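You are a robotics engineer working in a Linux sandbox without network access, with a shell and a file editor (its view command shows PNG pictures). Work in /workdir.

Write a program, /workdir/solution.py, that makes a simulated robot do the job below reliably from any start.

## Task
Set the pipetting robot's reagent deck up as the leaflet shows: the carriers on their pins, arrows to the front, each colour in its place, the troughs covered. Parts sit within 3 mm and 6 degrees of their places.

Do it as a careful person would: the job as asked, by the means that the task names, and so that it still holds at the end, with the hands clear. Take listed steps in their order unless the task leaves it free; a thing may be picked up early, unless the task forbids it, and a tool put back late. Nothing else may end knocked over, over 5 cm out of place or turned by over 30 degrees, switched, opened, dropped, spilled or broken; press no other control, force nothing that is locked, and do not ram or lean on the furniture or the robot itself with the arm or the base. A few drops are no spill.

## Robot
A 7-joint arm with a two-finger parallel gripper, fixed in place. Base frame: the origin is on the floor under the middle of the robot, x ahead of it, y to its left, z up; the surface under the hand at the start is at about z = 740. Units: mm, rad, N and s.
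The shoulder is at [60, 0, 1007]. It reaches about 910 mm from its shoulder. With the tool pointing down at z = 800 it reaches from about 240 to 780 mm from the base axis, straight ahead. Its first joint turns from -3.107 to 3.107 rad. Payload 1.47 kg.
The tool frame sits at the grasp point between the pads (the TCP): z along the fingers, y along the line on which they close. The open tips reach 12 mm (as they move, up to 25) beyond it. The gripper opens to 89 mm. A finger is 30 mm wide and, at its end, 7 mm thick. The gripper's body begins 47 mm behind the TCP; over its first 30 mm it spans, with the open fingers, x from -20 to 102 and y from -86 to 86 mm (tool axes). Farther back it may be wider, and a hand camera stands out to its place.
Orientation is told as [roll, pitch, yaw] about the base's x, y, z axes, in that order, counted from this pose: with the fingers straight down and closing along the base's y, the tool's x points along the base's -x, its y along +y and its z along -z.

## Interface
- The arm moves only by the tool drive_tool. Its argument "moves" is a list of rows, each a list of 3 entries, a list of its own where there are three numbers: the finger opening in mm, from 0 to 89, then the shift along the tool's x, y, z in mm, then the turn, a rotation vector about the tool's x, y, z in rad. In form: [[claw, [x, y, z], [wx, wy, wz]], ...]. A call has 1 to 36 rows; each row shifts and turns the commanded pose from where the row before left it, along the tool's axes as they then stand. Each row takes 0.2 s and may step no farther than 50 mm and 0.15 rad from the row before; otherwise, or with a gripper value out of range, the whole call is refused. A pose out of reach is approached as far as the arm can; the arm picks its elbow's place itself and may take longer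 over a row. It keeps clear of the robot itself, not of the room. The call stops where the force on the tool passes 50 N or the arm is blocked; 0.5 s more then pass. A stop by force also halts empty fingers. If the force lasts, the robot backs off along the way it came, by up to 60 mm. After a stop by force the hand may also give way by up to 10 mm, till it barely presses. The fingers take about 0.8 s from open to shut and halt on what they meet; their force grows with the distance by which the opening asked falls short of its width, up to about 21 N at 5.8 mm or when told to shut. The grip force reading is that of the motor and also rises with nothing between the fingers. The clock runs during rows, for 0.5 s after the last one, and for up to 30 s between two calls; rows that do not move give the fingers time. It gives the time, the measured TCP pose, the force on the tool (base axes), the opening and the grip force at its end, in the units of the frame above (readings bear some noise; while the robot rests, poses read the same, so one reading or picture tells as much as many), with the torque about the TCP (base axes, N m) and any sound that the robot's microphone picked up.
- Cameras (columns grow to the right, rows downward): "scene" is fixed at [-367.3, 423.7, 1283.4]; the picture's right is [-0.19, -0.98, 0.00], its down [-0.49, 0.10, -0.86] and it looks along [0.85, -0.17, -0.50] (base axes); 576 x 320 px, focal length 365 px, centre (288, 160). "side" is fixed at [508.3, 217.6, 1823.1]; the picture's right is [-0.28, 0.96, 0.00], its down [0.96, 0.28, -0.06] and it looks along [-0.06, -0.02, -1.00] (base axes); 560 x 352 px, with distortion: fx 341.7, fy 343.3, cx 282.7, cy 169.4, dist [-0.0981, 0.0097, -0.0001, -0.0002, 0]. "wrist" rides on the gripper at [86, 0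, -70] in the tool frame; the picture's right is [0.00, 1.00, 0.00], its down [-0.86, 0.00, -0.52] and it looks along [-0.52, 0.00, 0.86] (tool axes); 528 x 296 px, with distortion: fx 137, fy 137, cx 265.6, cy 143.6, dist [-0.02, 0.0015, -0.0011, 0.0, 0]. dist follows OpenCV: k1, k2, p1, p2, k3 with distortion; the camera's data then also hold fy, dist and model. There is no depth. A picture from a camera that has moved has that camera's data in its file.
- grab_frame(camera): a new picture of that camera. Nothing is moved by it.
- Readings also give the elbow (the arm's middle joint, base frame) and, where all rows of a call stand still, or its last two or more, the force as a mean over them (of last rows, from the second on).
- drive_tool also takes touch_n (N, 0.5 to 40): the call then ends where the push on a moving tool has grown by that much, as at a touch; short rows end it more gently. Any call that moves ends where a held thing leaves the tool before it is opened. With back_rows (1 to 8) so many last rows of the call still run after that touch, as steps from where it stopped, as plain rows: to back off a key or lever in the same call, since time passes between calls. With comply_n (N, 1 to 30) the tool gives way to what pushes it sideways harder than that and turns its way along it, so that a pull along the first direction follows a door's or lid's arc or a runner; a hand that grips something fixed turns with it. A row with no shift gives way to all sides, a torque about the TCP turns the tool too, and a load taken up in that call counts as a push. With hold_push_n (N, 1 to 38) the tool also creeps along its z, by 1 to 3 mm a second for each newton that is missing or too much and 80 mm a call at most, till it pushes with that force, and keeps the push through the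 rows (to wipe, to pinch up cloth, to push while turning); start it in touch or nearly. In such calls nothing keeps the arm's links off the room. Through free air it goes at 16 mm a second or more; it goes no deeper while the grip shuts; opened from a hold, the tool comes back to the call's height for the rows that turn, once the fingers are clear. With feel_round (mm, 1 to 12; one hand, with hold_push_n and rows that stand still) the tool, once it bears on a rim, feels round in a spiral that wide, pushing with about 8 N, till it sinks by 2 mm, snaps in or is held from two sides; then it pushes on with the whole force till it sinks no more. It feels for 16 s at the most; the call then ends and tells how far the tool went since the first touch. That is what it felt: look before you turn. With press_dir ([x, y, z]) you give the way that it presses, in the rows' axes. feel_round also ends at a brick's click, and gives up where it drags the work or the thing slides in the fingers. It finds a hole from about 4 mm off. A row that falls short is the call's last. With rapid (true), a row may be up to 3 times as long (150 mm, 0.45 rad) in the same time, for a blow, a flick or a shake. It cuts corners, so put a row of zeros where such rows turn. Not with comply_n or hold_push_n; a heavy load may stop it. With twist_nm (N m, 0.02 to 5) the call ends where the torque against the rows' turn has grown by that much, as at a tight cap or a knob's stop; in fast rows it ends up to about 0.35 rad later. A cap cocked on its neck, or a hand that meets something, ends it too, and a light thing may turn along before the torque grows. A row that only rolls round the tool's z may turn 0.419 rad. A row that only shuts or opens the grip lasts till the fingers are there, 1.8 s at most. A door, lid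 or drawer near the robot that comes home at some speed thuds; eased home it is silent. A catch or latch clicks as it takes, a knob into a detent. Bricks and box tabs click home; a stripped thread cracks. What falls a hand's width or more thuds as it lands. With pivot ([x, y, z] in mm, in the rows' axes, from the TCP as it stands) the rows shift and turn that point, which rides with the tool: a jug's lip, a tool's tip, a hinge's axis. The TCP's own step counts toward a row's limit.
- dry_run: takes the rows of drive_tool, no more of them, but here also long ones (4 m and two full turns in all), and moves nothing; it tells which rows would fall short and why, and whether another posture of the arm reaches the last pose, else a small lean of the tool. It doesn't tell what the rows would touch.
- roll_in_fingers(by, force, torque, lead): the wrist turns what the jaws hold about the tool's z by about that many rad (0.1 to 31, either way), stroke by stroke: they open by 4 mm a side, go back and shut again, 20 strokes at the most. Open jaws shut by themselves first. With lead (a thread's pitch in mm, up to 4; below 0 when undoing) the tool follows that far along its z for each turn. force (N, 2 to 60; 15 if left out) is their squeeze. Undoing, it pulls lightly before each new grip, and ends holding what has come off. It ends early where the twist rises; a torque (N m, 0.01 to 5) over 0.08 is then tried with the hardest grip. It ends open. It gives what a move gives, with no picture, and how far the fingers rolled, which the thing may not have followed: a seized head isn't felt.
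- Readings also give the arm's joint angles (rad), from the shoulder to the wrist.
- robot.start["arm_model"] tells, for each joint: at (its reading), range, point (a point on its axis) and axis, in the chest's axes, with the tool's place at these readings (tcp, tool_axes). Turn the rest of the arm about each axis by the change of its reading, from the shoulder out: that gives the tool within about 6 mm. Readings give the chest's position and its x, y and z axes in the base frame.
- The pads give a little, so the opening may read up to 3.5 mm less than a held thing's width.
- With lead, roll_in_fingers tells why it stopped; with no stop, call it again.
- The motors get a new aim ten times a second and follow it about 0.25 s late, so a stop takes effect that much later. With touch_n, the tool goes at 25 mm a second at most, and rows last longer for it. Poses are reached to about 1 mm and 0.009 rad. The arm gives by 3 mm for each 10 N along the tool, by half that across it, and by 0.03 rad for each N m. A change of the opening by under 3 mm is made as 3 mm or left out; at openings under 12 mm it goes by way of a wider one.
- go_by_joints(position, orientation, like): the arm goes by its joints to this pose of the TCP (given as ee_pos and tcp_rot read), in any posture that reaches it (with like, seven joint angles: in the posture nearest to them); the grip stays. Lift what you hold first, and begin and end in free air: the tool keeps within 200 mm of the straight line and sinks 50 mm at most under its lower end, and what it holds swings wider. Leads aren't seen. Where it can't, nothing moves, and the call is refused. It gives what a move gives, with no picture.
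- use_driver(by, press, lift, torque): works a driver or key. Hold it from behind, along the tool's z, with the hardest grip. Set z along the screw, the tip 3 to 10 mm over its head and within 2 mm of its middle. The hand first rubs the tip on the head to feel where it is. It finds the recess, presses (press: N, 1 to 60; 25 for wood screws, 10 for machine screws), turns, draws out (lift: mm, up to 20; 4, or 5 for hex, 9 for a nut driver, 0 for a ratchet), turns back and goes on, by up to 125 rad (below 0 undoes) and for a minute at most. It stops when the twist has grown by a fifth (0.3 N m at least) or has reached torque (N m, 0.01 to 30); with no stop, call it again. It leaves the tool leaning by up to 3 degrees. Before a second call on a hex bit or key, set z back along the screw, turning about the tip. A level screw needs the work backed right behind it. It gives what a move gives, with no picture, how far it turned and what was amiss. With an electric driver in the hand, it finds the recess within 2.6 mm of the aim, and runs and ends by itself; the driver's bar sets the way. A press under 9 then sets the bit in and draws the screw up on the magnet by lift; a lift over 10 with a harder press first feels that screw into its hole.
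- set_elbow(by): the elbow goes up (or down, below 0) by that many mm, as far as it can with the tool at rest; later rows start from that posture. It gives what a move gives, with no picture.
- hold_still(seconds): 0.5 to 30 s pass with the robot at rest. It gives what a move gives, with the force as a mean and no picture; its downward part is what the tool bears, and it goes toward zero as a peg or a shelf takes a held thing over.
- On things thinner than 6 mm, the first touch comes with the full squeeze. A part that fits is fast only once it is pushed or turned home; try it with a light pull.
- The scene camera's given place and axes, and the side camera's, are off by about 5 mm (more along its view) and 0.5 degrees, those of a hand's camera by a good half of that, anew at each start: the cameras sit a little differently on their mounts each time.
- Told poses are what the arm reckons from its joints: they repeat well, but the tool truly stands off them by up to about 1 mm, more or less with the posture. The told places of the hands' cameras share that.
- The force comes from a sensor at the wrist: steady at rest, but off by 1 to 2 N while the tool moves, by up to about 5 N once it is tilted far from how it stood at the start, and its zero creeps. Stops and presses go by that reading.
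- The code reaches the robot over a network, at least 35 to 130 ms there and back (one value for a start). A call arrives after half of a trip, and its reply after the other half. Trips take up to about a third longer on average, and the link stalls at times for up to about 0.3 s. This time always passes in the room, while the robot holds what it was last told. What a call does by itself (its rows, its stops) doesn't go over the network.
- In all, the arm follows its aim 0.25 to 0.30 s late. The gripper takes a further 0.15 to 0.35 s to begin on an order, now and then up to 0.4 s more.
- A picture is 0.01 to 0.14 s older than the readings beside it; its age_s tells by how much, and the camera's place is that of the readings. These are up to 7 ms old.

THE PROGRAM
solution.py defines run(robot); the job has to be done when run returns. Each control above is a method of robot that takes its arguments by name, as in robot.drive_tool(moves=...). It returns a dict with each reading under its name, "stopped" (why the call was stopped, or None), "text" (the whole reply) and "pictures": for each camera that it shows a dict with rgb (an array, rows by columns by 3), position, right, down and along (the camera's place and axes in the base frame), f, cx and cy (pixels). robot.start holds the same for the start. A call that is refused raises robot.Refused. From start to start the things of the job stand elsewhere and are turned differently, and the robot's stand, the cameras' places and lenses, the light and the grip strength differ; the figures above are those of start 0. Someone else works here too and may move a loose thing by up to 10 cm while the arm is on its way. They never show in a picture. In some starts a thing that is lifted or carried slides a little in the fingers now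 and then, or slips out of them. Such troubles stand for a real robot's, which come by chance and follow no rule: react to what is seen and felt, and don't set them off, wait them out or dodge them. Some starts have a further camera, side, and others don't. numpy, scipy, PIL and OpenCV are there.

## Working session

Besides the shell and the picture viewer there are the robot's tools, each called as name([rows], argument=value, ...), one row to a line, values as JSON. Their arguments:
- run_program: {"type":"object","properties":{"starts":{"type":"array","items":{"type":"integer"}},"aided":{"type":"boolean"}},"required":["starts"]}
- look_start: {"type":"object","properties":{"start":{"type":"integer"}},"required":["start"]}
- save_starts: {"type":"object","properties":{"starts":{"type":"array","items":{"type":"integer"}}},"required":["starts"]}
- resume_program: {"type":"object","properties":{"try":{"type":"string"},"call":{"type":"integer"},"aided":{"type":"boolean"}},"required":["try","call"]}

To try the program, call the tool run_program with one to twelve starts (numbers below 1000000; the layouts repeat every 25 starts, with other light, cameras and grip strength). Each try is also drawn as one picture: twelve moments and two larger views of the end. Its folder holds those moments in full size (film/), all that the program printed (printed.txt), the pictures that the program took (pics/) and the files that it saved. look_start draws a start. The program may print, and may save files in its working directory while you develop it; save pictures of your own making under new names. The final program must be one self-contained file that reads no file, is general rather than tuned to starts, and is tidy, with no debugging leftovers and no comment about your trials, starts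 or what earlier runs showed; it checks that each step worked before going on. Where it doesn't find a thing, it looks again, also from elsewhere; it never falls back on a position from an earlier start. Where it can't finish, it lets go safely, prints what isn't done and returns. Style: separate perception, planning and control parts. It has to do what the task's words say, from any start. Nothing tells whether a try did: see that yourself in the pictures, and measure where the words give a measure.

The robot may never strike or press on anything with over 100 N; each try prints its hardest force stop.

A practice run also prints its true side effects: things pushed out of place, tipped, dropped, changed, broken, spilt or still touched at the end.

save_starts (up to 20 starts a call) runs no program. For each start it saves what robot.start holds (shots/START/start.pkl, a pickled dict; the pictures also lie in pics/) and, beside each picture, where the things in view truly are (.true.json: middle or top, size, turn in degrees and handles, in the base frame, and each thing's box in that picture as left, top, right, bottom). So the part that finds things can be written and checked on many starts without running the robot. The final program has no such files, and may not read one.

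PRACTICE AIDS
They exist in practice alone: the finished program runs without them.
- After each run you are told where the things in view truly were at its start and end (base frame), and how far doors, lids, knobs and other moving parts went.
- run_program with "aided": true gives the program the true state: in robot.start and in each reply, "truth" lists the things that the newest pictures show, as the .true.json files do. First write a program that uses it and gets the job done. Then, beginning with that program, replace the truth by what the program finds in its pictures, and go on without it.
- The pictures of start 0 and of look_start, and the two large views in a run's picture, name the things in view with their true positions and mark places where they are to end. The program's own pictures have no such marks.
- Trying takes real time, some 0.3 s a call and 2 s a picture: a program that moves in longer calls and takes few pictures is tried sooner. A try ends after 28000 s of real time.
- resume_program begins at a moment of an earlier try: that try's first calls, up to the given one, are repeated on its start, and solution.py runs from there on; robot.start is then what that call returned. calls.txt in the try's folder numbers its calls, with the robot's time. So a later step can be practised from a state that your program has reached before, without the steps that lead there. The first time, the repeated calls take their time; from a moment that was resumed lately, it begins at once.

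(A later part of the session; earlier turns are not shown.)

```bash
cd /workdir && cat src/a_head.py src/b_geom.py src/c_kit.py
```

```text
"""Set up the pipetting robot's reagent deck as its leaflet shows.

The hand camera is calibrated on the deck plate and surveys the bench.  Then each
part in turn is looked at closely, gripped, measured again in the fingers, lowered
into its place under force watch and checked.  A part that lies on its side, upside
down or at the edge of reach is first set down on a free spot and gripped anew.

Sections: geometry, the kit, the robot's body, perception, planning, control, the job.
Units are mm, rad and N.  Poses are 4 x 4 matrices in the robot's base frame.
"""
import copy
import itertools
from dataclasses import dataclass
from functools import cache, cached_property

import cv2
import numpy as np
from scipy.spatial.transform import Rotation


# ======================================================================== geometry

X, Y, Z = np.eye(3)


def pose(place=(0, 0, 0), turn=(0, 0, 0)):
    """The pose with this origin and this rotation (a vector or a matrix)."""
    turn = np.asarray(turn, float)
    out = np.eye(4)
    out[:3, :3] = turn if turn.ndim == 2 else cv2.Rodrigues(turn)[0]
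    out[:3, 3] = place
    return out


def poses(places, turns):
    """A stack of poses from rows of origins and rotation matrices."""
    out = np.tile(np.eye(4), (len(turns), 1, 1))
    out[:, :3, :3], out[:, :3, 3] = turns, places
    return out


def matrices(vectors):
    """Rotation matrices from rows of rotation vectors."""
    return Rotation.from_rotvec(vectors).as_matrix()


def spin(vector):
    """The pose that only turns, by this rotation vector."""
    return pose(turn=vector)


def inverse(T):
    return pose(-T[:3, :3].T @ T[:3, 3], T[:3, :3].T)


def carry(T, points):
    """Points of a frame as they lie outside it; a stack of poses gives a stack of results."""
    points = np.asarray(points, float)
    origin = T[..., :3, 3] if points.ndim == 1 or T.ndim == 2 else T[:, None, :3, 3]
    return points @ np.swapaxes(T[..., :3, :3], -1, -2) + origin


def shifted(T, by):
    return pose(by) @ T


def turn_between(A, B):
    """The rotation vector, in the base's axes, that turns pose A into pose B."""
    return Rotation.from_matrix(B[:3, :3] @ A[:3, :3].T).as_rotvec()


def blend(A, B, share):
    """The pose at this share of the straight way from A to B."""
    turn = spin(share * turn_between(A, B))[:3, :3]
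    return pose(A[:3, 3] + share * (B[:3, 3] - A[:3, 3]), turn @ A[:3, :3])


def norm(vectors):
    return np.linalg.norm(vectors, axis=-1)


def unit(vectors):
    return vectors / (norm(vectors)[..., None] + 1e-12)


def distance(A, B):
    return norm(A[:3, 3] - B[:3, 3])


def wrap(angle):
    return (angle + np.pi) % (2 * np.pi) - np.pi


def tilt(T):
    """The angle between a pose's z axis and the vertical."""
    return np.arccos(np.clip(T[2, 2], -1, 1))


def in_batches(function, stack, size):
    """Apply a function to a long stack bit by bit, which spares memory."""
    return np.concatenate([function(stack[first:first + size]) for first in range(0, max(1, len(stack)), size)])


class Solid:
    """A box, or a cylinder about its own z, with the given half sizes."""

    def __init__(self, frame, half, is_round=False):
        self.frame, self.half, self.is_round = frame, np.asarray(half, float), is_round
        self.radius = norm(self.half)

    @classmethod
    def between(cls, xs, ys, zs, is_round=False):
        spans = np.array([xs, ys, zs], float)
        return cls(pose(spans.mean(1)), abs(spans[:, 1] - spans[:, 0]) / 2, is_round)

    def moved(self, T):
        return Solid(T @ self.frame, self.half, self.is_round)

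    def local(self, points):
        return (points - self.frame[:3, 3]) @ self.frame[:3, :3]

    def gap(self, points):
        """The signed distance of points from the surface."""
        q = abs(self.local(points))
        if self.is_round:
            q = np.stack([norm(q[..., :2]), q[..., 2]], -1) - self.half[1:]
        else:
            q = q - self.half
        return norm(np.maximum(q, 0)) + np.minimum(q.max(-1), 0)

    def crossing(self, starts, ends, margin=0.0):
        """At which share of the way each line enters the solid, grown by the margin; inf if never."""
        start, half = self.local(starts), self.half + margin
        ray = self.local(ends) - start + 1e-9
        low, high = (-half - start) / ray, (half - start) / ray
        enter, leave = np.minimum(low, high).max(-1), np.maximum(low, high).min(-1)
        if self.is_round:
            a, b, c = ((u[..., :2] * v[..., :2]).sum(-1) for u, v in ((ray, ray), (ray, start), (start, start)))
            root = np.sqrt(np.maximum(b * b - a * (c - half[0] ** 2), 0))
            enter, leave = np.maximum(enter, (-b - root) / a), np.minimum(leave, (-b + root) / a)
        return np.where((enter < leave) & (leave > 0), enter, np.inf)

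    def surface(self, step):
        """Points that cover the surface, about a step apart."""
        ticks = [np.linspace(-1, 1, int(np.ceil(2 * h / step)) + 1) for h in self.half]
        grid = np.stack(np.meshgrid(*ticks), -1).reshape(-1, 3)
        grid = grid[abs(grid).max(1) == 1]
        if self.is_round:
            grid[:, :2] = unit(grid[:, :2]) * abs(grid[:, :2]).max(1, keepdims=True)
        return carry(self.frame, grid * self.half)



# ========================================================================= the kit

TABLE = 740.0                        # the bench top in the base frame
BOARD, PLATE = 8.0, 22.5             # the tops of the kit's board and deck plate above the bench
LANES, PIN = (-82, 0, 82), 76.5      # the pins stand at these x, and at y = -PIN and +PIN
CARRIER, POCKET = 20.0, 15.0         # a carrier's height and the depth of its pockets


def outline(width, length=None, corner=0.0, at=(0, 0)):
    """An anticlockwise rectangle with rounded corners; without a length, a circle."""
    if length is None:
        length, corner = width, width / 2
    angles = (np.arange(24 if corner else 4) + 0.5) * np.pi / (12 if corner else 2)
    out = np.stack([np.cos(angles), np.sin(angles)], 1)
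    return at + np.sign(out) * (np.array([width, length]) / 2 - corner) + 1.004 * corner * out


def at_height(points, z):
    return np.column_stack([points, np.broadcast_to(z, len(points))])


def between(low, high, step):
    """The middles of equal stretches, each about a step long."""
    count = max(1, round((high - low) / step))
    return low + (np.arange(count) + 0.5) * (high - low) / count


def walk(polygon, step):
    """Evenly spaced points round a polygon, and its direction at each."""
    sides = np.roll(polygon, -1, 0) - polygon
    ends = np.cumsum(norm(sides))
    way = between(0, ends[-1], min(step, ends[-1] / 6))
    side = np.searchsorted(ends, way)
    along = unit(sides[side])
    return polygon[side] + sides[side] - (ends[side] - way)[:, None] * along, along


def is_within(polygon, points):
    contour = polygon.astype(np.float32)
    return np.array([cv2.pointPolygonTest(contour, tuple(p[:2]), False) > 0 for p in points], bool)


class Shape:
    """A thing's solids, visible edges and coloured skin.  Its origin is the middle of its foot.

    An edge row holds a point, a direction and the normals of the two faces that meet there.
    A skin row holds a point and a normal.  The details are a further shape that helps a close fit
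    but is too fine to search by.  The mouth is the rim of a vessel's open top.  The slants are
    the angles at which a thing without flat sides rests.
    """

    def __init__(self, step):
        self.step, self.solids, self.skin = step, [], {}
        self.edges, self.details, self.mouth, self.slants = np.zeros((0, 4, 3)), None, None, ()

    def add_edges(self, *columns):
        self.edges = np.vstack([self.edges, np.stack(np.broadcast_arrays(*columns), 1)])

    def add_skin(self, colour, points, normals):
        rows = np.stack(np.broadcast_arrays(points, normals), 1)
        self.skin[colour] = np.vstack([self.skin.get(colour, rows[:0]), rows])

    def blank(self, polygon, z):
        """Take the skin off a patch of a level face."""
        for colour, rows in self.skin.items():
            self.skin[colour] = rows[~(is_within(polygon, rows[:, 0]) & (rows[:, 0, 2] == z))]
        return self

    def prism(self, polygon, bottom, top, colour, rims=(-1, 1)):
        """Add an upright prism; rims names its visible ends, -1 below and 1 above."""
        (x0, y0), (x1, y1) = polygon.min(0), polygon.max(0)
        is_round = len(polygon) > 4 and np.ptp(norm(polygon - polygon.mean(0))) < 0.01
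        self.solids.append(Solid.between((x0, x1), (y0, y1), (bottom, top), is_round))
        points, along = walk(polygon, self.step)
        along = at_height(along, 0)
        grid = np.array(list(itertools.product(between(x0, x1, self.step), between(y0, y1, self.step))))
        self.blank(polygon, bottom)
        for side in rims:
            z = top if side > 0 else bottom
            self.add_edges(at_height(points, z), along, side * Z, np.cross(along, Z))
            self.add_skin(colour, at_height(grid[is_within(polygon, grid)], z), side * Z)
        walls = np.cross(at_height(unit(np.roll(polygon, -1, 0) - polygon), 0), Z)
        for z in between(bottom, top, self.step):
            self.add_edges(at_height(polygon, z), Z, walls, np.roll(walls, 1, 0))
            self.add_skin(colour, at_height(points, z), np.cross(along, Z))
        return self

    def mark(self, polygon, z, side=1, colour=None):
        """Draw an outline on an upper or lower face: a hole's rim or a printed sign."""
        points, along = walk(polygon, self.step)
        self.add_edges(at_height(points, z), at_height(along, 0), side * Z, side * Z)
        self.blank(polygon, z)
        if colour:
            self.add_skin(colour, at_height([polygon.mean(0)], z), side * Z)
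        return self

    def hollow(self, inner, rim, z):
        """Open the top face: the mouth's outline, and the line that runs round on the middle of its rim."""
        self.mouth = at_height(walk(rim, 3)[0], z)
        return self.mark(inner, z)

    def moved(self, T):
        out = Shape(self.step)
        out.solids = [solid.moved(T) for solid in self.solids]
        out.edges = self.edges @ T[:3, :3].T
        out.edges[:, 0] += T[:3, 3]
        for colour, rows in self.skin.items():
            out.add_skin(colour, carry(T, rows[:, 0]), rows[:, 1] @ T[:3, :3].T)
        return out

    def with_edges_along(self, direction):
        out = copy.copy(self.in_detail)
        out.edges = out.edges[abs(out.edges[:, 1] @ direction) > 0.6]
        return out

    @cached_property
    def in_detail(self):
        out = copy.copy(self)
        if self.details is not None:
            out.edges, out.skin = np.vstack([self.edges, self.details.edges]), self.skin | self.details.skin
        return out

    @cached_property
    def holds(self):
        """The solids by which the thing may be gripped."""
        return self.solids[:1]

    @cached_property
    def hull(self):
        return np.vstack([solid.surface(self.step) for solid in self.solids])

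    @cached_property
    def corners(self):
        """Few points that still tell where the shape touches the ground."""
        return np.vstack([solid.surface(max(12, self.size.max() / 8)) for solid in self.solids])

    @cached_property
    def size(self):
        return np.ptp(self.hull, axis=0)

    @cached_property
    def middle(self):
        return self.hull.min(0) + self.size / 2


def carrier_shape(width, colour, ink, pockets):
    """A bar with a hole for a pin at each end, two arrows at its front (-y) and pockets."""
    shape = Shape(6).prism(outline(width, 174, 4), 0, CARRIER, colour)
    for y, bore in ((-PIN, 6.7), (PIN, 9.7)):
        shape.mark(outline(bore, at=(0, y)), CARRIER).mark(outline(bore, at=(0, y)), 0, -1)
    for x in (-11, 11):
        shape.mark(np.array([(x - 4.5, -75.3), (x, -84), (x + 4.5, -75.3)]), CARRIER, colour=ink)
    for pocket in pockets:
        shape.mark(pocket, CARRIER)
    return shape


def trough_shape(colour):
    return Shape(5).prism(outline(28, 58), 0, 40, colour).hollow(outline(22, 52), outline(25, 55), 40)


def lid_shape():
    """A plug, a plate and a handle."""
    shape = Shape(4).prism(outline(21, 51), 0, 7.5, "orange", rims=(-1,))
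    shape.prism(outline(28, 58), 7.5, 10, "orange").prism(outline(12, 28), 10, 23, "orange", rims=(1,))
    shape.holds, shape.slants = shape.solids, np.radians([65, 121.6, 90])
    return shape


def vial_shape(colour):
    """A foot, a body with a white label round it and a cap."""
    shape = Shape(4).prism(outline(14), 0, 2, colour, rims=())
    shape.prism(outline(16), 2, 25, colour, rims=(-1,)).prism(outline(16.2), 25, 35, "white")
    shape.prism(outline(16), 35, 47, colour, rims=()).prism(outline(17.6), 47, 59, colour, rims=(1,))
    shape.holds = [Solid.between((-8.8, 8.8), (-8.8, 8.8), (2, 59), True)]
    return shape


def rack_shape():
    """A block with a field of tips on it; the outer ones show well."""
    shape = Shape(5).prism(outline(44, 58), 0, 35.5, "purple").blank(outline(36, 54), 35.5)
    shape.solids.append(Solid.between((-17, 17), (-26, 26), (35.5, 46)))
    shape.details = Shape(5)
    for spot in itertools.product((-13.5, 13.5), np.linspace(-22.5, 22.5, 6)):
        shape.details.prism(outline(7.4, at=spot), 37, 46, "tips", rims=(1,)).mark(outline(3.3, at=spot), 46)
    return shape


def cup_shape():
    return Shape(5).prism(outline(38), 0, 54, "grey").hollow(outline(33.2), outline(35.6), 54)


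def deck_shape(with_rack=False, with_board=False):
    """The deck plate with its pins, the storage rack beside it and the board under both; y runs toward the back."""
    shape = Shape(12)
    if with_board:
        shape.prism(outline(820, 270, at=(0, -15)), 0, BOARD, "board", rims=(1,))
    shape.prism(outline(250, 200), BOARD, PLATE - 0.5, "plate", rims=(1,))
    if with_rack:
        shape.prism(outline(170, 34, 4, at=(249, -110)), BOARD, 24, "white", rims=(1,))
        for x in (181.5, 226.5, 271.5, 316.5):
            shape.mark(outline(17, at=(x, -110)), 24)
    shape.solids += [Solid.between((x - 4, x + 4), (y - 4, y + 4), (BOARD, 35), True)
                     for x in LANES for y in (-PIN, PIN)]
    return shape


def leaflet_shape():
    """A sheet that leans back on a strut; the origin is the middle of its lower edge."""
    shape = Shape(10).prism(outline(420, 297, at=(0, 148.5)), -2, 0, "white", rims=(1,))
    shape = shape.moved(pose((0, 0, 2), X * np.radians(62)))
    shape.solids += [Solid.between((-210, 210), (0, 193), (0, 3))]
    return shape


UPRIGHT, UPSIDE_DOWN = np.eye(4), spin(Y * np.pi)
ON_SIDE, ON_END = [spin(Y * np.pi / 2), spin(-Y * np.pi / 2)], [spin(X * np.pi / 2), spin(-X * np.pi / 2)]


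@dataclass(eq=False)
class Part:
    """A loose part, and its place: on the deck or on the part that bears it."""
    name: str
    shape: Shape
    colour: str
    seat: tuple                     # where its foot belongs, in the frame of what bears it
    bearer: "Part" = None
    symmetry: int = 2               # how many turns about its z axis look alike; 0 if round
    depth: float = POCKET           # how far it sinks into its place
    pose: np.ndarray = None         # where it was last seen or put
    is_seated: bool = False

    @property
    def can_be_seated(self):
        return self.bearer is None or self.bearer.is_seated

    @property
    def middle(self):
        return carry(self.pose, self.shape.middle)

    @property
    def stances(self):
        """The ways in which it can lie on a level top, from upright to upside down."""
        lying = ON_END[::self.symmetry] + ON_SIDE[::self.symmetry] if self.symmetry else ON_END[:1]
        return [UPRIGHT, *([spin(Y * slant) for slant in self.shape.slants] or lying), UPSIDE_DOWN]

    @property
    def twins(self):
        """The turns about its z axis that leave it looking the same."""
        count = self.symmetry or 24
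        return poses((0, 0, 0), matrices(np.outer(np.arange(count) * 2 * np.pi / count, Z)))

    @property
    def flips(self):
        """The half turns that change its looks but hardly its outline."""
        middle = self.shape.holds[0].frame[:3, 3]
        return [pose(middle, axis * np.pi) @ pose(-middle) for axis in ((X, Y, Z) if self.symmetry == 1 else [X])]

    @property
    def solids(self):
        return [solid.moved(self.pose) for solid in self.shape.solids]


def leaflet_steps():
    """The parts in the order of the leaflet's steps, each with its place."""
    floor = CARRIER - POCKET
    trough_ys = {"white": -35, "brown": 35}
    vial_ys = {"red": -54, "yellow": -18, "green": 18, "blue": 54}
    rack_y, cup_y = -34, 40
    kinds = [("trough carrier", 40, "black", "white", [outline(29.3, 59.3, at=(0, y)) for y in trough_ys.values()]),
             ("vial carrier", 34, "white", "ink", [outline(17, at=(0, y)) for y in vial_ys.values()]),
             ("tip carrier", 56, "teal", "white", [outline(45.3, 59.3, at=(0, rack_y)), outline(39, at=(0, cup_y))])]
    carriers = [Part(name, carrier_shape(width, colour, ink, pockets), colour, (x, 0, PLATE), symmetry=1, depth=11)
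                for x, (name, width, colour, ink, pockets) in zip(LANES, kinds)]
    troughs = [Part(f"{colour} trough", trough_shape(colour), colour, (0, y, floor), carriers[0])
               for colour, y in trough_ys.items()]
    lids = [Part(f"lid of the {trough.name}", lid_shape(), "orange", (0, 0, 32.5), trough, depth=7.5)
            for trough in troughs]
    vials = [Part(f"{colour} vial", vial_shape(colour), colour, (0, y, floor), carriers[1], symmetry=0)
             for colour, y in vial_ys.items()]
    return carriers + troughs + lids + vials + [
        Part("used tip cup", cup_shape(), "grey", (0, cup_y, floor), carriers[2], symmetry=0),
        Part("tip rack", rack_shape(), "purple", (0, rack_y, floor), carriers[2])]
```

```bash
cd /workdir && sed -n 1,330p src/e_perception.py
```

```text
# ====================================================================== perception

# Red less green and blue less green as shares of the sum, how far they spread, and the range
# of the brightness's logarithm, all with the deck plate as white.
COLOURS = {
    "black": (0, 0.01, 0.04, -3, -0.7), "ink": (0, -0.01, 0.06, -3, -0.15),
    "grey": (0, 0.005, 0.035, -1.3, -0.1), "plate": (0, 0, 0.06, -0.3, 0.35),
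    "white": (0.012, -0.015, 0.035, -0.5, 2), "board": (-0.055, 0.075, 0.05, -1, -0.1),
    "teal": (-0.19, 0.01, 0.07, -1.6, 0.1), "orange": (0.26, -0.135, 0.065, -1, 1),
    "brown": (0.14, -0.08, 0.055, -2, -0.45), "red": (0.32, -0.005, 0.08, -1.5, 1),
    "yellow": (0.08, -0.26, 0.085, -1.4, 1), "green": (-0.24, -0.15, 0.095, -1.7, 1),
    "blue": (-0.1, 0.22, 0.06, -1.6, 1), "purple": (0.075, 0.2, 0.065, -1.4, 1),
    "tips": (0.01, -0.01, 0.06, -1.5, 2)}
SATURATION = (0.75, 1.35)       # how much paler or deeper a colour may look in gloss and shade
ENOUGH = np.array([0.42, 0.27, 12])     # the least colour match, edge match and number of edges
LENIENT = 0.6                   # the share of that which does where a part is expected
CRISP = 0.53                    # a closeness of edges that chance hardly reaches
SHADE = 0.35                    # by how much the logarithm of the brightness drops within a mouth, at least
FULL = 127                      # what stands for 1 in a map of bytes
NUDGE = 130.0                   # how far from its last place a part is looked for at first


class View:
    """A picture of the hand camera, freed of distortion, with the maps drawn from it."""

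    def __init__(self, picture, tool, opening):
        self.f, self.centre = picture["f"], np.array([picture["cx"], picture["cy"]]) - 0.5
        square = np.array([[self.f, 0, self.centre[0]], [0, self.f, self.centre[1]], [0, 0, 1]])
        lens = square.copy()
        lens[1, 1] = picture.get("fy", self.f)
        self.size = np.array(picture["rgb"].shape[1::-1])
        grid = cv2.initUndistortRectifyMap(lens, np.array(picture.get("dist", [0.0] * 5)), None, square,
                                           tuple(self.size), cv2.CV_32FC1)
        self.rgb = cv2.remap(picture["rgb"].astype(np.float32), *grid, cv2.INTER_CUBIC,
                             borderMode=cv2.BORDER_REPLICATE)
        axes = Rotation.from_matrix(np.transpose([picture["right"], picture["down"], picture["along"]]))
        self.told = pose(picture["position"], axes.as_matrix())
        self.tool, self.opening = tool, opening
        self.hand = [solid.moved(tool) for solid in finger_solids(opening) + HAND_SOLIDS[:1]]
        self.correct(np.eye(4), np.percentile(self.rgb, 85, axis=(0, 1)))

    def correct(self, mount, white):
        """Take on the camera's true place on its mount and its white balance."""
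        self.frame, self.white, self.maps = self.told @ mount, white, {}
        self.eye, self.inward = self.frame[:3, 3], inverse(self.frame)
        return self

    def pixels(self, points):
        """Project points given in the camera's frame; tell which fall into the picture."""
        depth = points[..., 2:]
        uv = self.f * points[..., :2] / np.maximum(depth, 1) + self.centre
        return uv, (depth[..., 0] > 10) & ((uv > 3) & (uv < self.size - 4)).all(-1)

    def sees(self, points, solids=()):
        """Which points are in the picture and hidden neither by the hand nor by the solids."""
        seen = self.pixels(carry(self.inward, points))[1]
        for group, margin in ((self.hand, 0.5), (solids, -0.4)):
            for solid in group:
                seen[seen] = solid.crossing(self.eye, points[seen], margin) >= 1
        return seen

    @cached_property
    def is_open(self):
        """The pixels that the hand does not cover."""
        mask = np.ones(self.size[::-1], np.uint8)
        for solid in self.hand:
            uv = self.pixels(carry(inverse(self.told), solid.surface(100)))[0]
            cv2.fillConvexPoly(mask, cv2.convexHull(uv.round().astype(np.int32)), 0)
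        return cv2.erode(mask, np.ones((5, 5))) > 0

    def rays(self, uv):
        return at_height((uv - self.centre) / self.f, 1) @ self.frame[:3, :3].T

    def evidence(self, colour, blur):
        """How well each pixel fits a colour; for None, its edge strength along the doubled angle.

        The values come as bytes, with FULL for 1.  The maps of the edges and of the last two colours are kept.
        """
        maps = self.maps[colour] = self.maps.pop(colour, {})
        for stale in [name for name in self.maps if name][:-2]:
            del self.maps[stale]
        if blur not in maps:
            spread = cv2.GaussianBlur(self._colour_map(*COLOURS[colour]) if colour else self._edge_map(), (0, 0), blur)
            if colour is None:
                spread *= (0.4 + blur) / np.maximum(1, (0.4 + blur) * cv2.magnitude(*cv2.split(spread)))[..., None]
            maps[blur] = np.rint(FULL * spread).astype(np.int8)
        return maps[blur]

    def _colour_map(self, red, blue, spread, darkest, brightest):
        r, g, b = cv2.split(np.maximum(cv2.GaussianBlur(self.rgb, (0, 0), 0.7), 0) / self.white.astype(np.float32))
        total = r + g + b + 0.15
        r, b, light = (r - g) / total, (b - g) / total, np.log(total / 3)
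        depth = np.clip((r * red + b * blue) / (red ** 2 + blue ** 2 + 1e-9), *SATURATION)
        off = ((r - depth * red) ** 2 + (b - depth * blue) ** 2) / spread ** 2
        off += ((light - np.clip(light, darkest, brightest)) / 0.15) ** 2
        return 1 / (1 + off ** 2)

    def _edge_map(self):
        smooth = cv2.GaussianBlur(self.rgb, (0, 0), 0.9)
        across, down = (cv2.Sobel(smooth, -1, *order) / 4 for order in ((1, 0), (0, 1)))
        xx, yy, xy = ((a * b).sum(-1) for a, b in ((across, across), (down, down), (across, down)))
        scale = cv2.dilate(xx + yy, np.ones((3, 3))) + self.faint(smooth.mean(-1)) ** 2
        return (np.dstack([xx - yy, 2 * xy]) / scale[..., None]).astype(np.float32)

    def faint(self, brightness):
        """The contrast at which an edge counts by half."""
        return 0.06 * brightness + 0.03 * self.white.mean()

    def sample(self, uv):
        uv = uv.astype(np.float32)
        return cv2.remap(self.rgb, uv[..., 0], uv[..., 1], cv2.INTER_LINEAR, borderMode=cv2.BORDER_REPLICATE)

    def colours_at(self, points, solids=()):
        """The colours of those of the points that are in sight."""
        return self.sample(self.pixels(carry(self.inward, points))[0][None])[0, self.sees(points, solids)]


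def facing(points, normals, eyes):
    """The cosine between each face's normal and the way to each eye."""
    squares = (eyes ** 2).sum(-1)[..., None] - 2 * eyes @ points.T + (points ** 2).sum(1)
    return (eyes @ normals.T - (points * normals).sum(1)) / np.sqrt(squares + 1)


def showing(edges, eyes):
    """Which edges show from each eye: marks and creases on faces toward it, smooth edges in outline."""
    first, second = (facing(edges[:, 0], edges[:, i], eyes) for i in (2, 3))
    bend = (edges[:, 2] * edges[:, 3]).sum(1)
    return np.where((bend > 0.7) & (bend < 0.999), first * second < 0,
                    np.maximum(first, second) > np.where(bend > 0.7, 0.4, 0.15))


def trace(shape, T, view, reach, solids):
    """Look across a shape's edges for the picture's edges, up to reach pixels away.

    Gives the edge points and their gradients (pixels a mm) in the camera's frame,
    how far off the picture's edge lies from each, and how distinct that is (0 to 1).
    """
    edges = shape.in_detail.edges
    edges = edges[showing(edges, carry(inverse(T), view.eye))]
    edges = edges[view.sees(carry(T, edges[:, 0]), [s.moved(T) for s in shape.solids] + solids)]
    points, along = carry(view.inward @ T, edges[:, 0]), edges[:, 1] @ (view.inward @ T)[:3, :3].T
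    if not len(points):
        return points, points, np.zeros(0), np.zeros(0)
    plane = np.cross(points, along)
    plane /= norm(plane[:, :2])[:, None] + 1e-9
    normal, steps = plane[:, None, :2], np.arange(-reach - 1, reach + 1.01, 0.25)
    line = view.pixels(points)[0][:, None] + steps[:, None] * normal
    profile = np.mean([view.sample(line + k * normal[..., ::-1] * [1, -1]) for k in (-1, 0, 1)], axis=0)
    rise, steps = norm(profile[:, 6:] - profile[:, :-6]), steps[4:-4]
    before, here, after = rise[:, :-2], rise[:, 1:-1], rise[:, 2:]
    peaks = here * ((here >= before) & (here > after))
    best = np.arange(len(points)), np.argmax(peaks * np.exp(-0.6 * (steps / reach) ** 2), 1)
    bend = np.minimum(before - 2 * here + after, -1e-6)
    offset = steps[best[1]] + np.clip(0.125 * ((before - after) / bend)[best], -0.25, 0.25)
    faint = view.faint(profile.mean((1, 2)))
    return points, plane * view.f / points[:, 2:], offset, peaks[best] ** 2 / (peaks[best] ** 2 + faint ** 2)


def fit(shape, start, views, slack, solids=(), reaches=(4, 3, 2, 1.5), axes=np.eye(3), mount=None):
    """Move a shape's pose until its edges lie on those of the pictures.

    slack tells how far the pose is expected to be off, along and about the given axes.
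    Given a mount, the camera's place on it is fitted too, and comes back with the pose.
    """
    slack = np.r_[slack, np.repeat([3, 0.006], 3) * (mount is not None)] + 1e-6
    T, middle, change = start, carry(start, shape.middle), np.zeros(12)
    for reach in reaches:
        rows, offsets, weights = [], [], []
        for view in views:
            points, slope, offset, weight = trace(shape, T, view, reach, list(solids))
            lever, outward = (carry(view.frame, points) - middle) @ axes, slope @ view.inward[:3, :3] @ axes
            rows.append(np.hstack([outward, np.cross(lever, outward), -slope, -np.cross(points, slope)]))
            offsets.append(offset)
            weights.append(weight)
        rows, offsets, weights = np.vstack(rows), np.concatenate(offsets), np.concatenate(weights)
        step = np.zeros(12)
        for scale in reach * np.array([1, 0.5, 0.3, 0.3]):
            pull = rows.T * (weights / (1 + ((offsets - rows @ step) / scale) ** 2))
            step = np.linalg.solve(pull @ rows + np.diag(slack ** -2), pull @ offsets - change / slack ** 2)
        change += step
        T = pose(middle + axes @ change[:3], axes @ change[3:6]) @ shifted(start, -middle)
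        if mount is not None:
            for view in views:
                view.correct(mount @ pose(change[6:9], change[9:]), view.white)
    return T if mount is None else (T, mount @ pose(change[6:9], change[9:]))


def matches(shape, guesses, views, blur, thin=1, solids=None):
    """How well each of many poses fits the pictures: in colour and in edges, both 0 to 1,
    and how many edges it shows.  Lengthwise and crosswise edges must both be there.
    """
    edges = shape.edges[np.random.default_rng(0).permutation(len(shape.edges))[::thin]]
    lengthwise = abs(edges[:, 1, shape.size.argmax()]) > 0.99
    kinds = [rows for rows in (edges[lengthwise], edges[~lengthwise]) if len(rows)]
    layers = [(1 + i, None, rows) for i, rows in enumerate(kinds)]
    layers += [(0, colour, rows[::thin * (1 + len(rows) // 150)]) for colour, rows in shape.skin.items()]
    sums, counts, shown = np.zeros((3, 1 + len(kinds), len(guesses)))
    for view in views:
        frames = view.inward @ guesses
        eyes = -np.einsum("nji,nj->ni", frames[:, :3, :3], frames[:, :3, 3])
        weight = np.minimum(1, 200 / norm(eyes - shape.middle)) ** 3
        for group, colour, rows in layers:
            guess, row = np.nonzero(facing(rows[:, 0], rows[:, 1], eyes) > 0.25 if colour else showing(rows, eyes))
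            points = carry(frames, rows[:, 0])[guess, row]
            uv, seen = view.pixels(points)
            column, line = np.rint(uv * seen[:, None]).astype(int).T
            seen &= view.is_open[line, column] if solids is None else view.sees(carry(view.frame, points), solids)
            value = view.evidence(colour, blur)[line, column] / FULL
            if not colour:
                along = np.einsum("nij,nj->ni", frames[guess, :3, :3], rows[row, 1])
                x, y = unit(along[:, :2] - points[:, :2] * (along[:, 2:] / points[:, 2:])).T
                value = value[:, 0] * (y * y - x * x) - value[:, 1] * 2 * x * y
            sums[group] += weight * np.bincount(guess, value * seen, len(guesses))
            number = np.bincount(guess, seen, len(guesses))
            counts[group] += weight * number
            shown[group] = np.maximum(shown[group], number)
    means = sums / (counts + 3 / thin)
    edge = 1 / (1 / np.maximum(means[1:] + 0.1, 0.01)).mean(0) - 0.1
    return means[0], edge, shown[1:].sum(0)


def rate(shape, guesses, views, blur, thin=1, solids=None):
    """One figure to rank poses by: of two equal fits, the one that explains more edges wins."""
    colour, edge, shown = matches(shape, guesses, views, blur, thin, solids)
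    return colour * (edge + 0.05) * np.sqrt(shown)


def settle(shape, guesses, ground):
    """Lower or lift poses until the shape rests on the ground."""
    def lifts(batch):
        corners = carry(batch, shape.corners)
        return (ground(corners) - corners[..., 2]).max(1)

    guesses[:, 2, 3] += in_batches(lifts, guesses, 1000)
    return guesses


def propose(shape, colour, stances, views, ground, region, count, rng):
    """Poses that lay a level edge of the shape along an edge, near its colour, in a picture."""
    rays, weights = [], []
    for view in views:
        edge = view.evidence(None, 1) / np.float32(FULL)
        strength = norm(edge)
        is_ridge = (strength > 0.4) & (strength > 0.85 * cv2.dilate(strength, np.ones((3, 3))))
        weight = (is_ridge & view.is_open) * view.evidence(colour, 2) / FULL
        line, column = np.nonzero(weight > 0.05)
        angle = np.arctan2(edge[line, column, 1], edge[line, column, 0]) / 2
        uv = np.stack([column, line], 1)
        ray, beside = view.rays(uv), view.rays(uv + np.stack([-np.sin(angle), np.cos(angle)], 1))
        way = (TABLE + 25 - view.eye[2]) / np.minimum(ray[:, 2], -1e-3)
        keep = region(view.eye + way[:, None] * ray)
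        rays.append(np.stack(np.broadcast_arrays(view.eye, ray, np.cross(ray, beside)), 1)[keep])
        weights.append((weight[line, column] / np.maximum(way, 200))[keep])
    rays, weights = np.vstack(rays), np.concatenate(weights).astype(float)
    if not len(rays):
        return np.zeros((0, 4, 4))
    guesses = []
    for stance in stances:
        lying = shape.moved(stance)
        level = lying.edges[(abs(lying.edges[:, 1, 2]) < 0.01) & (lying.edges[:, 2:, 2].max(1) > 0.4)]
        share = count // 2 if stance is stances[0] else count // (2 * len(stances) - 2)
        eye, ray, plane = rays[rng.choice(len(rays), share, p=weights / weights.sum())].transpose(1, 0, 2)
        point, along = level[rng.integers(len(level), size=share), :2].transpose(1, 0, 2)
        yaw = np.arctan2(plane[:, 0], -plane[:, 1]) - np.arctan2(along[:, 1], along[:, 0])
        turns = matrices(np.outer(yaw + np.pi * rng.integers(2, size=share), Z))
        origin = eye + ray * (TABLE + 25 - eye[:, 2:]) / ray[:, 2:]
        for _ in range(2):
            height = ground(origin) + point[:, 2] - lying.hull[:, 2].min()
            origin = eye + ray * ((height - eye[:, 2]) / ray[:, 2])[:, None] - np.einsum("nij,nj->ni", turns, point)
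        guesses.append(poses(origin, turns) @ stance)
    guesses = np.vstack(guesses)
    return settle(shape, guesses[region(carry(guesses, shape.middle))], ground)


def leaders(spots, scores, count):
    """Pick the best, but with a handicap for each better one that lies near."""
    best = np.argsort(-scores)[:600]
    rivals = np.tril(norm(spots[best, None] - spots[best]) < 30, -1).sum(1)
    return best[np.argsort(-scores[best] / (1 + rivals / count) ** 2)[:count]]


def search(shape, colour, stances, views, ground, region, count, rng):
    """The few poses within a region that match the pictures best, by breeding good guesses."""
    guesses = propose(shape, colour, stances, views, ground, region, count, rng)
    if not len(guesses):
        return []
    lever, stretch = shape.size.max() / 2, np.clip(shape.size / 60, 0.7, 3)
    scores = in_batches(lambda batch: rate(shape, batch, views, 2.5, 3), guesses, 2000)
    for keep, scatter, blur, thin in ((80, 6, 2.5, 3), (40, 4, 2.5, 3), (24, 3, 1.5, 2), (12, 2, 1, 2), (8, 1.2, 1, 1)):
        guesses = guesses[leaders(carry(guesses, shape.middle), scores, keep)]
        brood = np.repeat(guesses, 24, 0)
        noise = rng.normal(size=(len(brood), 6)) * scatter * (np.arange(len(brood)) % 24 > 0)[:, None]
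        noise[:, 3:5] *= 2 * (len(stances) > 1) * (rng.random((len(brood), 1)) < 0.3)
        middles = carry(brood, shape.middle) + np.einsum("nij,nj->ni", brood[:, :3, :3], noise[:, :3] * stretch)
        brood = poses(middles, matrices(noise[:, 3:] / lever) @ brood[:, :3, :3]) @ pose(-shape.middle)
        brood = settle(shape, brood, ground)
        scores = rate(shape, brood, views, blur, thin).reshape(-1, 24)
        guesses, scores = brood[scores.argmax(1) + 24 * np.arange(len(scores))], scores.max(1)
    return list(guesses[np.argsort(-scores)])


class Relief:
    """A map of heights over the bench in 1 mm cells, laid along the deck's axes."""

    CORNER, CELLS = np.array([-750, -450]), np.array([1500, 1000])

    def __init__(self, deck, heights=None):
        self.deck = deck
        self.heights = np.full(self.CELLS, deck[2, 3], np.float32) if heights is None else heights

    def cells(self, points):
        spots = (points[..., :2] - self.deck[:2, 3]) @ self.deck[:2, :2] - self.CORNER
        return np.clip(np.rint(spots).astype(int), 0, self.CELLS - 1)

    def __call__(self, points):
        cells = self.cells(points)
        return self.heights[cells[..., 0], cells[..., 1]]

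    def plus(self, solids):
        """The map with these solids standing on it."""
        heights = self.heights.copy()
        for solid in solids:
            cells = self.cells(Solid(solid.frame, solid.half).surface(1e4))
            (x0, y0), (x1, y1) = cells.min(0), cells.max(0) + 1
            floor = carry(self.deck, at_height(np.mgrid[x0:x1, y0:y1].reshape(2, -1).T + self.CORNER, 0))
            top = floor[:, 2] + 500 * (1 - solid.crossing(floor + 500 * Z, floor))
            heights[x0:x1, y0:y1] = np.maximum(heights[x0:x1, y0:y1], top.reshape(x1 - x0, -1))
        return Relief(self.deck, heights)
```

```bash
cd /workdir && sed -n 330,600p src/e_perception.py
```

```text
        return Relief(self.deck, heights)

    def widened(self, by):
        """The map with everything on it grown sideways, or shrunk if by is below zero."""
        disc = cv2.getStructuringElement(cv2.MORPH_ELLIPSE, (2 * abs(by) + 1,) * 2)
        return Relief(self.deck, (cv2.dilate if by > 0 else cv2.erode)(self.heights, disc))


def level(part, T):
    """The nearest pose in which the part lies flat, and the angle that it is off that."""
    ups = [(stance @ twin)[2, :3] for stance in part.stances for twin in part.twins]
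    ups += [unit(T[2, :3] * [1, 1, 0])] if part.symmetry == 0 else []
    up = T[:3, :3] @ max(ups, key=lambda up: up @ T[2, :3])
    middle, angle = carry(T, part.shape.middle), np.arccos(min(1, up[2]))
    return pose(middle, unit(np.cross(up, Z)) * angle) @ shifted(T, -middle), angle


def judge(shape, T, views, solids):
    """How well one pose fits the pictures in colour and in edges, and how many edges it shows."""
    return np.ravel(matches(shape, T[None], views, 0.7, 1, [solid.moved(T) for solid in shape.solids] + solids))


def closeness(shape, T, views, solids):
    """How finely a pose's edges lie on those of the pictures, from 0 to 1."""
    offsets, weights = np.hstack([trace(shape, T, view, 1.5, solids)[2:] for view in views])
    return (weights / (1 + (offsets / 0.4) ** 2)).sum() / (len(weights) + 1)


def hollowness(shape, T, views, solids):
    """How surely the pictures show a mouth where a pose has it: above zero for shade within a lighter rim,
    below zero for a plain face, and zero if that face is out of sight.
    """
    total = 0.0
    for view in views:
        sight = view.eye - carry(T, shape.mouth.mean(0))
        slant = unit(sight) @ T[:3, 2]
        rim = view.colours_at(carry(T, shape.mouth), solids)
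        within = view.colours_at(carry(T, np.vstack([shape.mouth * [k, k, 1] for k in (0.2, 0.45, 0.7)])), solids)
        if slant > 0.22 and min(len(rim), len(within) / 3) > 0.6 * len(shape.mouth):
            shade = np.log(np.median(rim.sum(1)) / np.percentile(within.sum(1), 20))
            note('shade', slant, norm(sight), shade)
            total += np.clip(shade - SHADE, -SHADE, SHADE) * (slant / norm(sight)) ** 2
    return total


def shows(shape, T, views, solids, strictness=1.0):
    """Whether the pictures bear out that the shape has this pose."""
    note('shows', judge(shape, T, views, solids))
    return (judge(shape, T, views, solids) > strictness * ENOUGH).all()


def refine(part, T, views, solids, ground, reaches=(4, 3, 2, 1.5)):
    """Fit a part's pose.  It is taken to lie level unless it clearly tilts, as on an edge it may."""
    shape, can_yaw = part.shape, part.symmetry > 0 or abs(T[2, 2]) < 0.5
    slack = [*(5 - 3.5 * abs(T[2, :3])), 0.15, 0.15, 0.15 * bool(part.symmetry)]
    free = fit(shape, T, views, slack, solids, reaches, T[:3, :3])
    flat, angle = level(part, free)
    slack = [5, 5, 1.5, 0, 0, 0.1 * can_yaw]
    if angle * shape.size.max() < 3.5:
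        return fit(shape, flat, views, slack, solids, (1.5, 1.5))
    flat = fit(shape, settle(shape, flat[None], ground)[0], views, slack, solids, reaches)
    doubt = 1.05 if np.ptp(ground(carry(free, shape.corners))) > 2 else 1.3
    as_flat, as_free = (judge(shape, T, views, solids)[:2].prod() for T in (flat, free))
    return flat if doubt * as_flat > as_free else free


class Bench:
    """What is known of the bench: the deck, the leaflet, the parts and the camera's errors."""

    def __init__(self):
        self.parts, self.rng = leaflet_steps(), np.random.default_rng(0)
        self.board, self.plate, self.sheet = deck_shape(True, True), deck_shape(), leaflet_shape()
        self.deck = self.plate_pose = self.leaflet = self.white = self.floor = self.wide_floors = None
        self.mount = np.eye(4)

    def view(self, picture, tool, opening):
        view = View(picture, tool, opening)
        return view if self.white is None else view.correct(self.mount, self.white)

    def loose_solids(self, without=None):
        solids = [] if self.leaflet is None else [solid.moved(self.leaflet) for solid in self.sheet.solids]
        return solids + [solid for part in self.parts if part is not without and part.pose is not None
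                         for solid in part.solids]

    def solids(self, without=None):
        return [solid.moved(self.deck) for solid in self.board.solids] + self.loose_solids(without)

    def ground(self, part):
        """What the part could rest on.  The pocket that is meant for it is hollow."""
        ground = self.floor.plus(self.loose_solids(part))
        if part.bearer is not None and part.bearer.is_seated:
            goal = self.goal(part)
            ground.heights[Relief(self.deck).plus([part.shape.solids[0].moved(goal)]).heights > goal[2, 3]] = goal[2, 3]
        return ground.widened(-2)

    def floor_within(self, margin):
        """The highest point of the bench and the deck within the margin of each spot."""
        if margin not in self.wide_floors:
            self.wide_floors[margin] = self.floor.widened(margin)
        return self.wide_floors[margin]

    def _lay_deck(self, deck):
        self.deck, self.plate_pose, self.wide_floors = deck, deck, {}
        self.floor = Relief(deck).plus([solid.moved(deck) for solid in self.board.solids])

    def goal(self, part):
        """The pose that a part has in its place."""
        return (self.plate_pose if part.bearer is None else part.bearer.pose) @ pose(part.seat)

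    def track_plate(self, views):
        """The deck plate lies loose on the board; if it has been shoved, so has all that sits on it."""
        seen = fit(self.plate, self.plate_pose, views, [2, 2, 0, 0, 0, 0.015], self.loose_solids())
        shove = norm(carry(seen, self.plate.corners) - carry(self.plate_pose, self.plate.corners)).max()
        note('shove', shove)
        if shove > 1.5:
            self.plate_pose = seen
            for part in self.parts:
                part.pose = self.goal(part) if part.is_seated else part.pose

    def is_home(self, part, T):
        """Whether a part with this pose sits in its place."""
        off = inverse(self.goal(part)) @ T
        turn = abs(wrap(np.arctan2(off[1, 0], off[0, 0]) * part.symmetry)) / max(1, part.symmetry)
        note('miss', part, off)
        is_in_line = max(tilt(off), turn) < min(0.09, 5 / part.shape.size.max())
        return is_in_line and norm(off[:2, 3]) < 4 and abs(off[2, 3]) < 2.3

    def _find_standing(self, shape, colour, views, table, region):
        """The pose of a large thing that stands on the bench with its front to the robot, or None."""
        found = search(shape, colour, [UPRIGHT], views, lambda p: np.full(p.shape[:-1], table), region, 8000, self.rng)
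        if not found:
            return None
        found = [T if inverse(T)[1, 3] < 0 else T @ spin(Z * np.pi) for T in found]
        found = np.array([fit(shape, T, views, [20, 20, 0, 0, 0, 0.1], reaches=(6, 4, 3, 2)) for T in found])
        colour, edge, shown = matches(shape, found, views, 1)
        best = np.argmax(colour * edge)
        note('standing', colour, edge, shown)
        return found[best] if colour[best] > 0.35 and edge[best] > 0.3 and shown[best] > 40 else None

    def find_deck(self, views):
        deck = self._find_standing(self.board, "plate", views, TABLE, lambda p: norm(p[..., :2]) < 900)
        if deck is not None:
            self._lay_deck(deck)
        return deck is not None

    def find_leaflet(self, views):
        def is_behind_board(points):
            return carry(inverse(self.deck), points)[..., 1] > 120

        self.leaflet = self._find_standing(self.sheet, "white", views, self.deck[2, 3], is_behind_board)
        return self.leaflet is not None

    def calibrate(self, views):
        """Fit the camera's mount and white balance to views of the deck plate from several sides."""
        target = deck_shape(with_rack=True)
        deck, self.mount = fit(target, self.deck, views, [10, 10, 1, 0.005, 0.005, 0.03],
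                               reaches=(8, 6, 4, 3, 2, 1.5, 1.5), mount=np.eye(4))
        self._lay_deck(pose(deck[:3, 3], Z * np.arctan2(deck[1, 0], deck[0, 0])))
        skin = self.plate.skin["plate"]
        points = carry(self.deck, skin[skin[:, 1, 2] > 0.9, 0])
        self.white = np.median(np.vstack([view.colours_at(points) for view in views]), axis=0)
        for view in views:
            view.correct(self.mount, self.white)
        return shows(target, self.deck, views, [])

    def _best_fit(self, part, views, near, radius, effort):
        """The pose that fits best among those found by search, the last one known and the part's place."""
        def region(points):
            x, y, _ = np.moveaxis(carry(inverse(self.deck), points), -1, 0)
            inside = (abs(x) < 580) & (y > -230) & (y < 400)
            return inside if near is None else inside & (norm((points - near)[..., :2]) < radius)

        def worth(T):
            """Parts mostly lie level, mostly where they were, and not sunk into the ground."""
            colour, edge, shown = judge(part.shape, T, views, solids)
            corners = carry(T, part.shape.corners)
            is_sunk = corners[:, 2].min() < ground(corners).min() - 4
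            has_stayed = part.pose is not None and norm(carry(T, part.shape.middle) - part.middle) < 25
            odds = (0.8 if level(part, T)[1] > 0.01 else 1) * (1.25 if has_stayed else 1) * (0.6 if is_sunk else 1)
            return colour * (edge + 0.05) * np.sqrt(shown) * odds

        def fine_worth(T):
            """A carrier on end shows little of its pockets, so it is taken to face as it did."""
            is_on_end = part.symmetry > 0 and abs(T[2, 1]) > 0.9
            is_as_before = part.pose is not None and norm(turn_between(T, part.pose)) < 0.5
            return worth(T) * closeness(part.shape, T, views, solids) * (1.4 if is_on_end and is_as_before else 1)

        solids, ground = self.solids(part), self.ground(part)
        found = search(part.shape, part.colour, part.stances, views, ground, region, 3000 * effort, self.rng)[:3]
        found += [] if part.pose is None else [part.pose]
        best = max((refine(part, T, views, solids, ground) for T in found), key=worth, default=None)
        if best is not None:
            best = max(best, *(refine(part, best @ flip, views, solids, ground) for flip in part.flips), key=fine_worth)
        if near is not None and part.can_be_seated and region(self.goal(part)[:3, 3]):
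            home = fit(part.shape, self.goal(part), views, [0.6, 0.6, 0.1, 0, 0, 0.01], solids, (2.5, 1.5))
            note('home', part, home, best, worth)
            best = home if best is None or worth(home) > 0.85 * worth(best) else best
        if best is not None and part.shape.mouth is not None:
            best = max(best, best @ part.flips[0], key=lambda T: hollowness(part.shape, T, views, solids))
        note('find', part, best, views)
        return best

    def find(self, part, views, near=None, radius=NUDGE, effort=1):
        """Search for a part near a point, or all over the bench, and note its pose if it is found."""
        best = self._best_fit(part, views, near, radius, effort) if views else None
        if best is None or not shows(part.shape, best, views, self.solids(part)):
            return False
        part.pose = best
        return True

    def is_there(self, part, views):
        """Whether a part lies where it was last seen, for all that the pictures show of that spot.

        In the hand's shade it may have lost its colour; crisp edges then bear it out alone.
        """
        def is_near(T, within):
            return T is not None and norm(carry(T, part.shape.middle) - part.middle) < within

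        solids = self.solids(part)
        if judge(part.shape, part.pose, views, solids)[2] < 1.5 * ENOUGH[2]:
            return True
        slack = [4, 4, 0.5, 0.01, 0.01, 0.03 * bool(part.symmetry)]
        seen = fit(part.shape, part.pose, views, slack, solids, (3, 2, 1.5))
        note('confirm', part, seen, views)
        has_edges = judge(part.shape, seen, views, solids)[1] > ENOUGH[1]
        is_crisp = has_edges and closeness(part.shape, seen, views, solids) > CRISP
        if shows(part.shape, seen, views, solids, 1.15) or is_crisp:
            return is_near(seen, 4.5)
        best = self._best_fit(part, views, part.middle, NUDGE, 1)
        return is_near(best, 9) and shows(part.shape, best, views, solids, LENIENT)

    def is_in_sight(self, part, view):
        points = carry(part.pose, part.shape.corners)
        return norm(points.mean(0) - view.eye) < 300 and view.sees(points, self.solids(part)).mean() > 0.7

    def in_hand(self, part, expected, view):
        """The pose of a held part, which can only have sunk or swung between the pads; None if unseen.

        The edges that run from pad to pad tell most, since shade blurs those beside the pads.
        """
        def merits(guesses, blur):
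            colour, edge, shown = matches(crossbars, guesses, [view], blur, 1, pads)
            return colour * (edge + 0.1) * np.sqrt(np.minimum(shown / 20, 1.2))

        shape, tool = part.shape, view.tool
        crossbars = shape.with_edges_along(tool[:3, 1] @ expected[:3, :3])
        pads = [solid.moved(tool) for solid in finger_solids(view.opening - 3)]
        drops, swings = np.array(list(itertools.product(np.arange(-6, 24, 1.5), np.arange(-12, 13) * 0.05))).T
        pivot, down = tool @ pose((0, 0, tip_reach(view.opening) - 10)), unit(-tool[2, :3] * [1, 0, 1])
        guesses = pivot @ poses(np.outer(drops, down), matrices(np.outer(swings, Y))) @ inverse(pivot) @ expected
        odds = np.where(swings == 0, 1, 0.8 / (1 + (swings / 0.3) ** 2)) / (1 + (drops / 30) ** 2)
        scores = odds * merits(guesses, 1.2)
        best = [np.argmax(scores * (swings == 0)), *np.argsort(-scores)[:5]]
        starts = [(T, [0.25 + 2 * swing, 0.3, 1, 0.002, 0.018 if swing else 0.003, 0.002], (2.5, 1.5, 1.5))
                  for T, swing in zip(guesses[best], abs(swings[best]))]
        starts.append((expected, [0.7, 0.3, 0.7, 0.002, 0.003, 0.002], (5, 3, 1.5)))
        fitted = [fit(shape, T, [view], slack, pads, reaches, tool[:3, :3]) for T, slack, reaches in starts]
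        scores = merits(np.array(fitted), 0.7) * np.sqrt([closeness(shape, T, [view], pads) for T in fitted])
        T = fitted[np.argmax(scores * np.append(odds[best], 1))]
        note('in hand', part, T, [view], expected, 10 * scores)
        return T if shows(crossbars, T, [view], pads, LENIENT) else None

    def seat_as_seen(self, part, view, held):
        """A part's place as it shows in a picture from just above it."""
        shape, T = (self.plate, self.plate_pose) if part.bearer is None else (part.bearer.shape, part.bearer.pose)
        solids = [s.moved(held) for s in part.shape.solids] + self.loose_solids(part.bearer)
        slack = [0.6, 0.6, 0, 0, 0, 0.5 / shape.size.max()]
        return fit(shape, T, [view], slack, solids, (2, 1.5, 1.5)) @ pose(part.seat)
```

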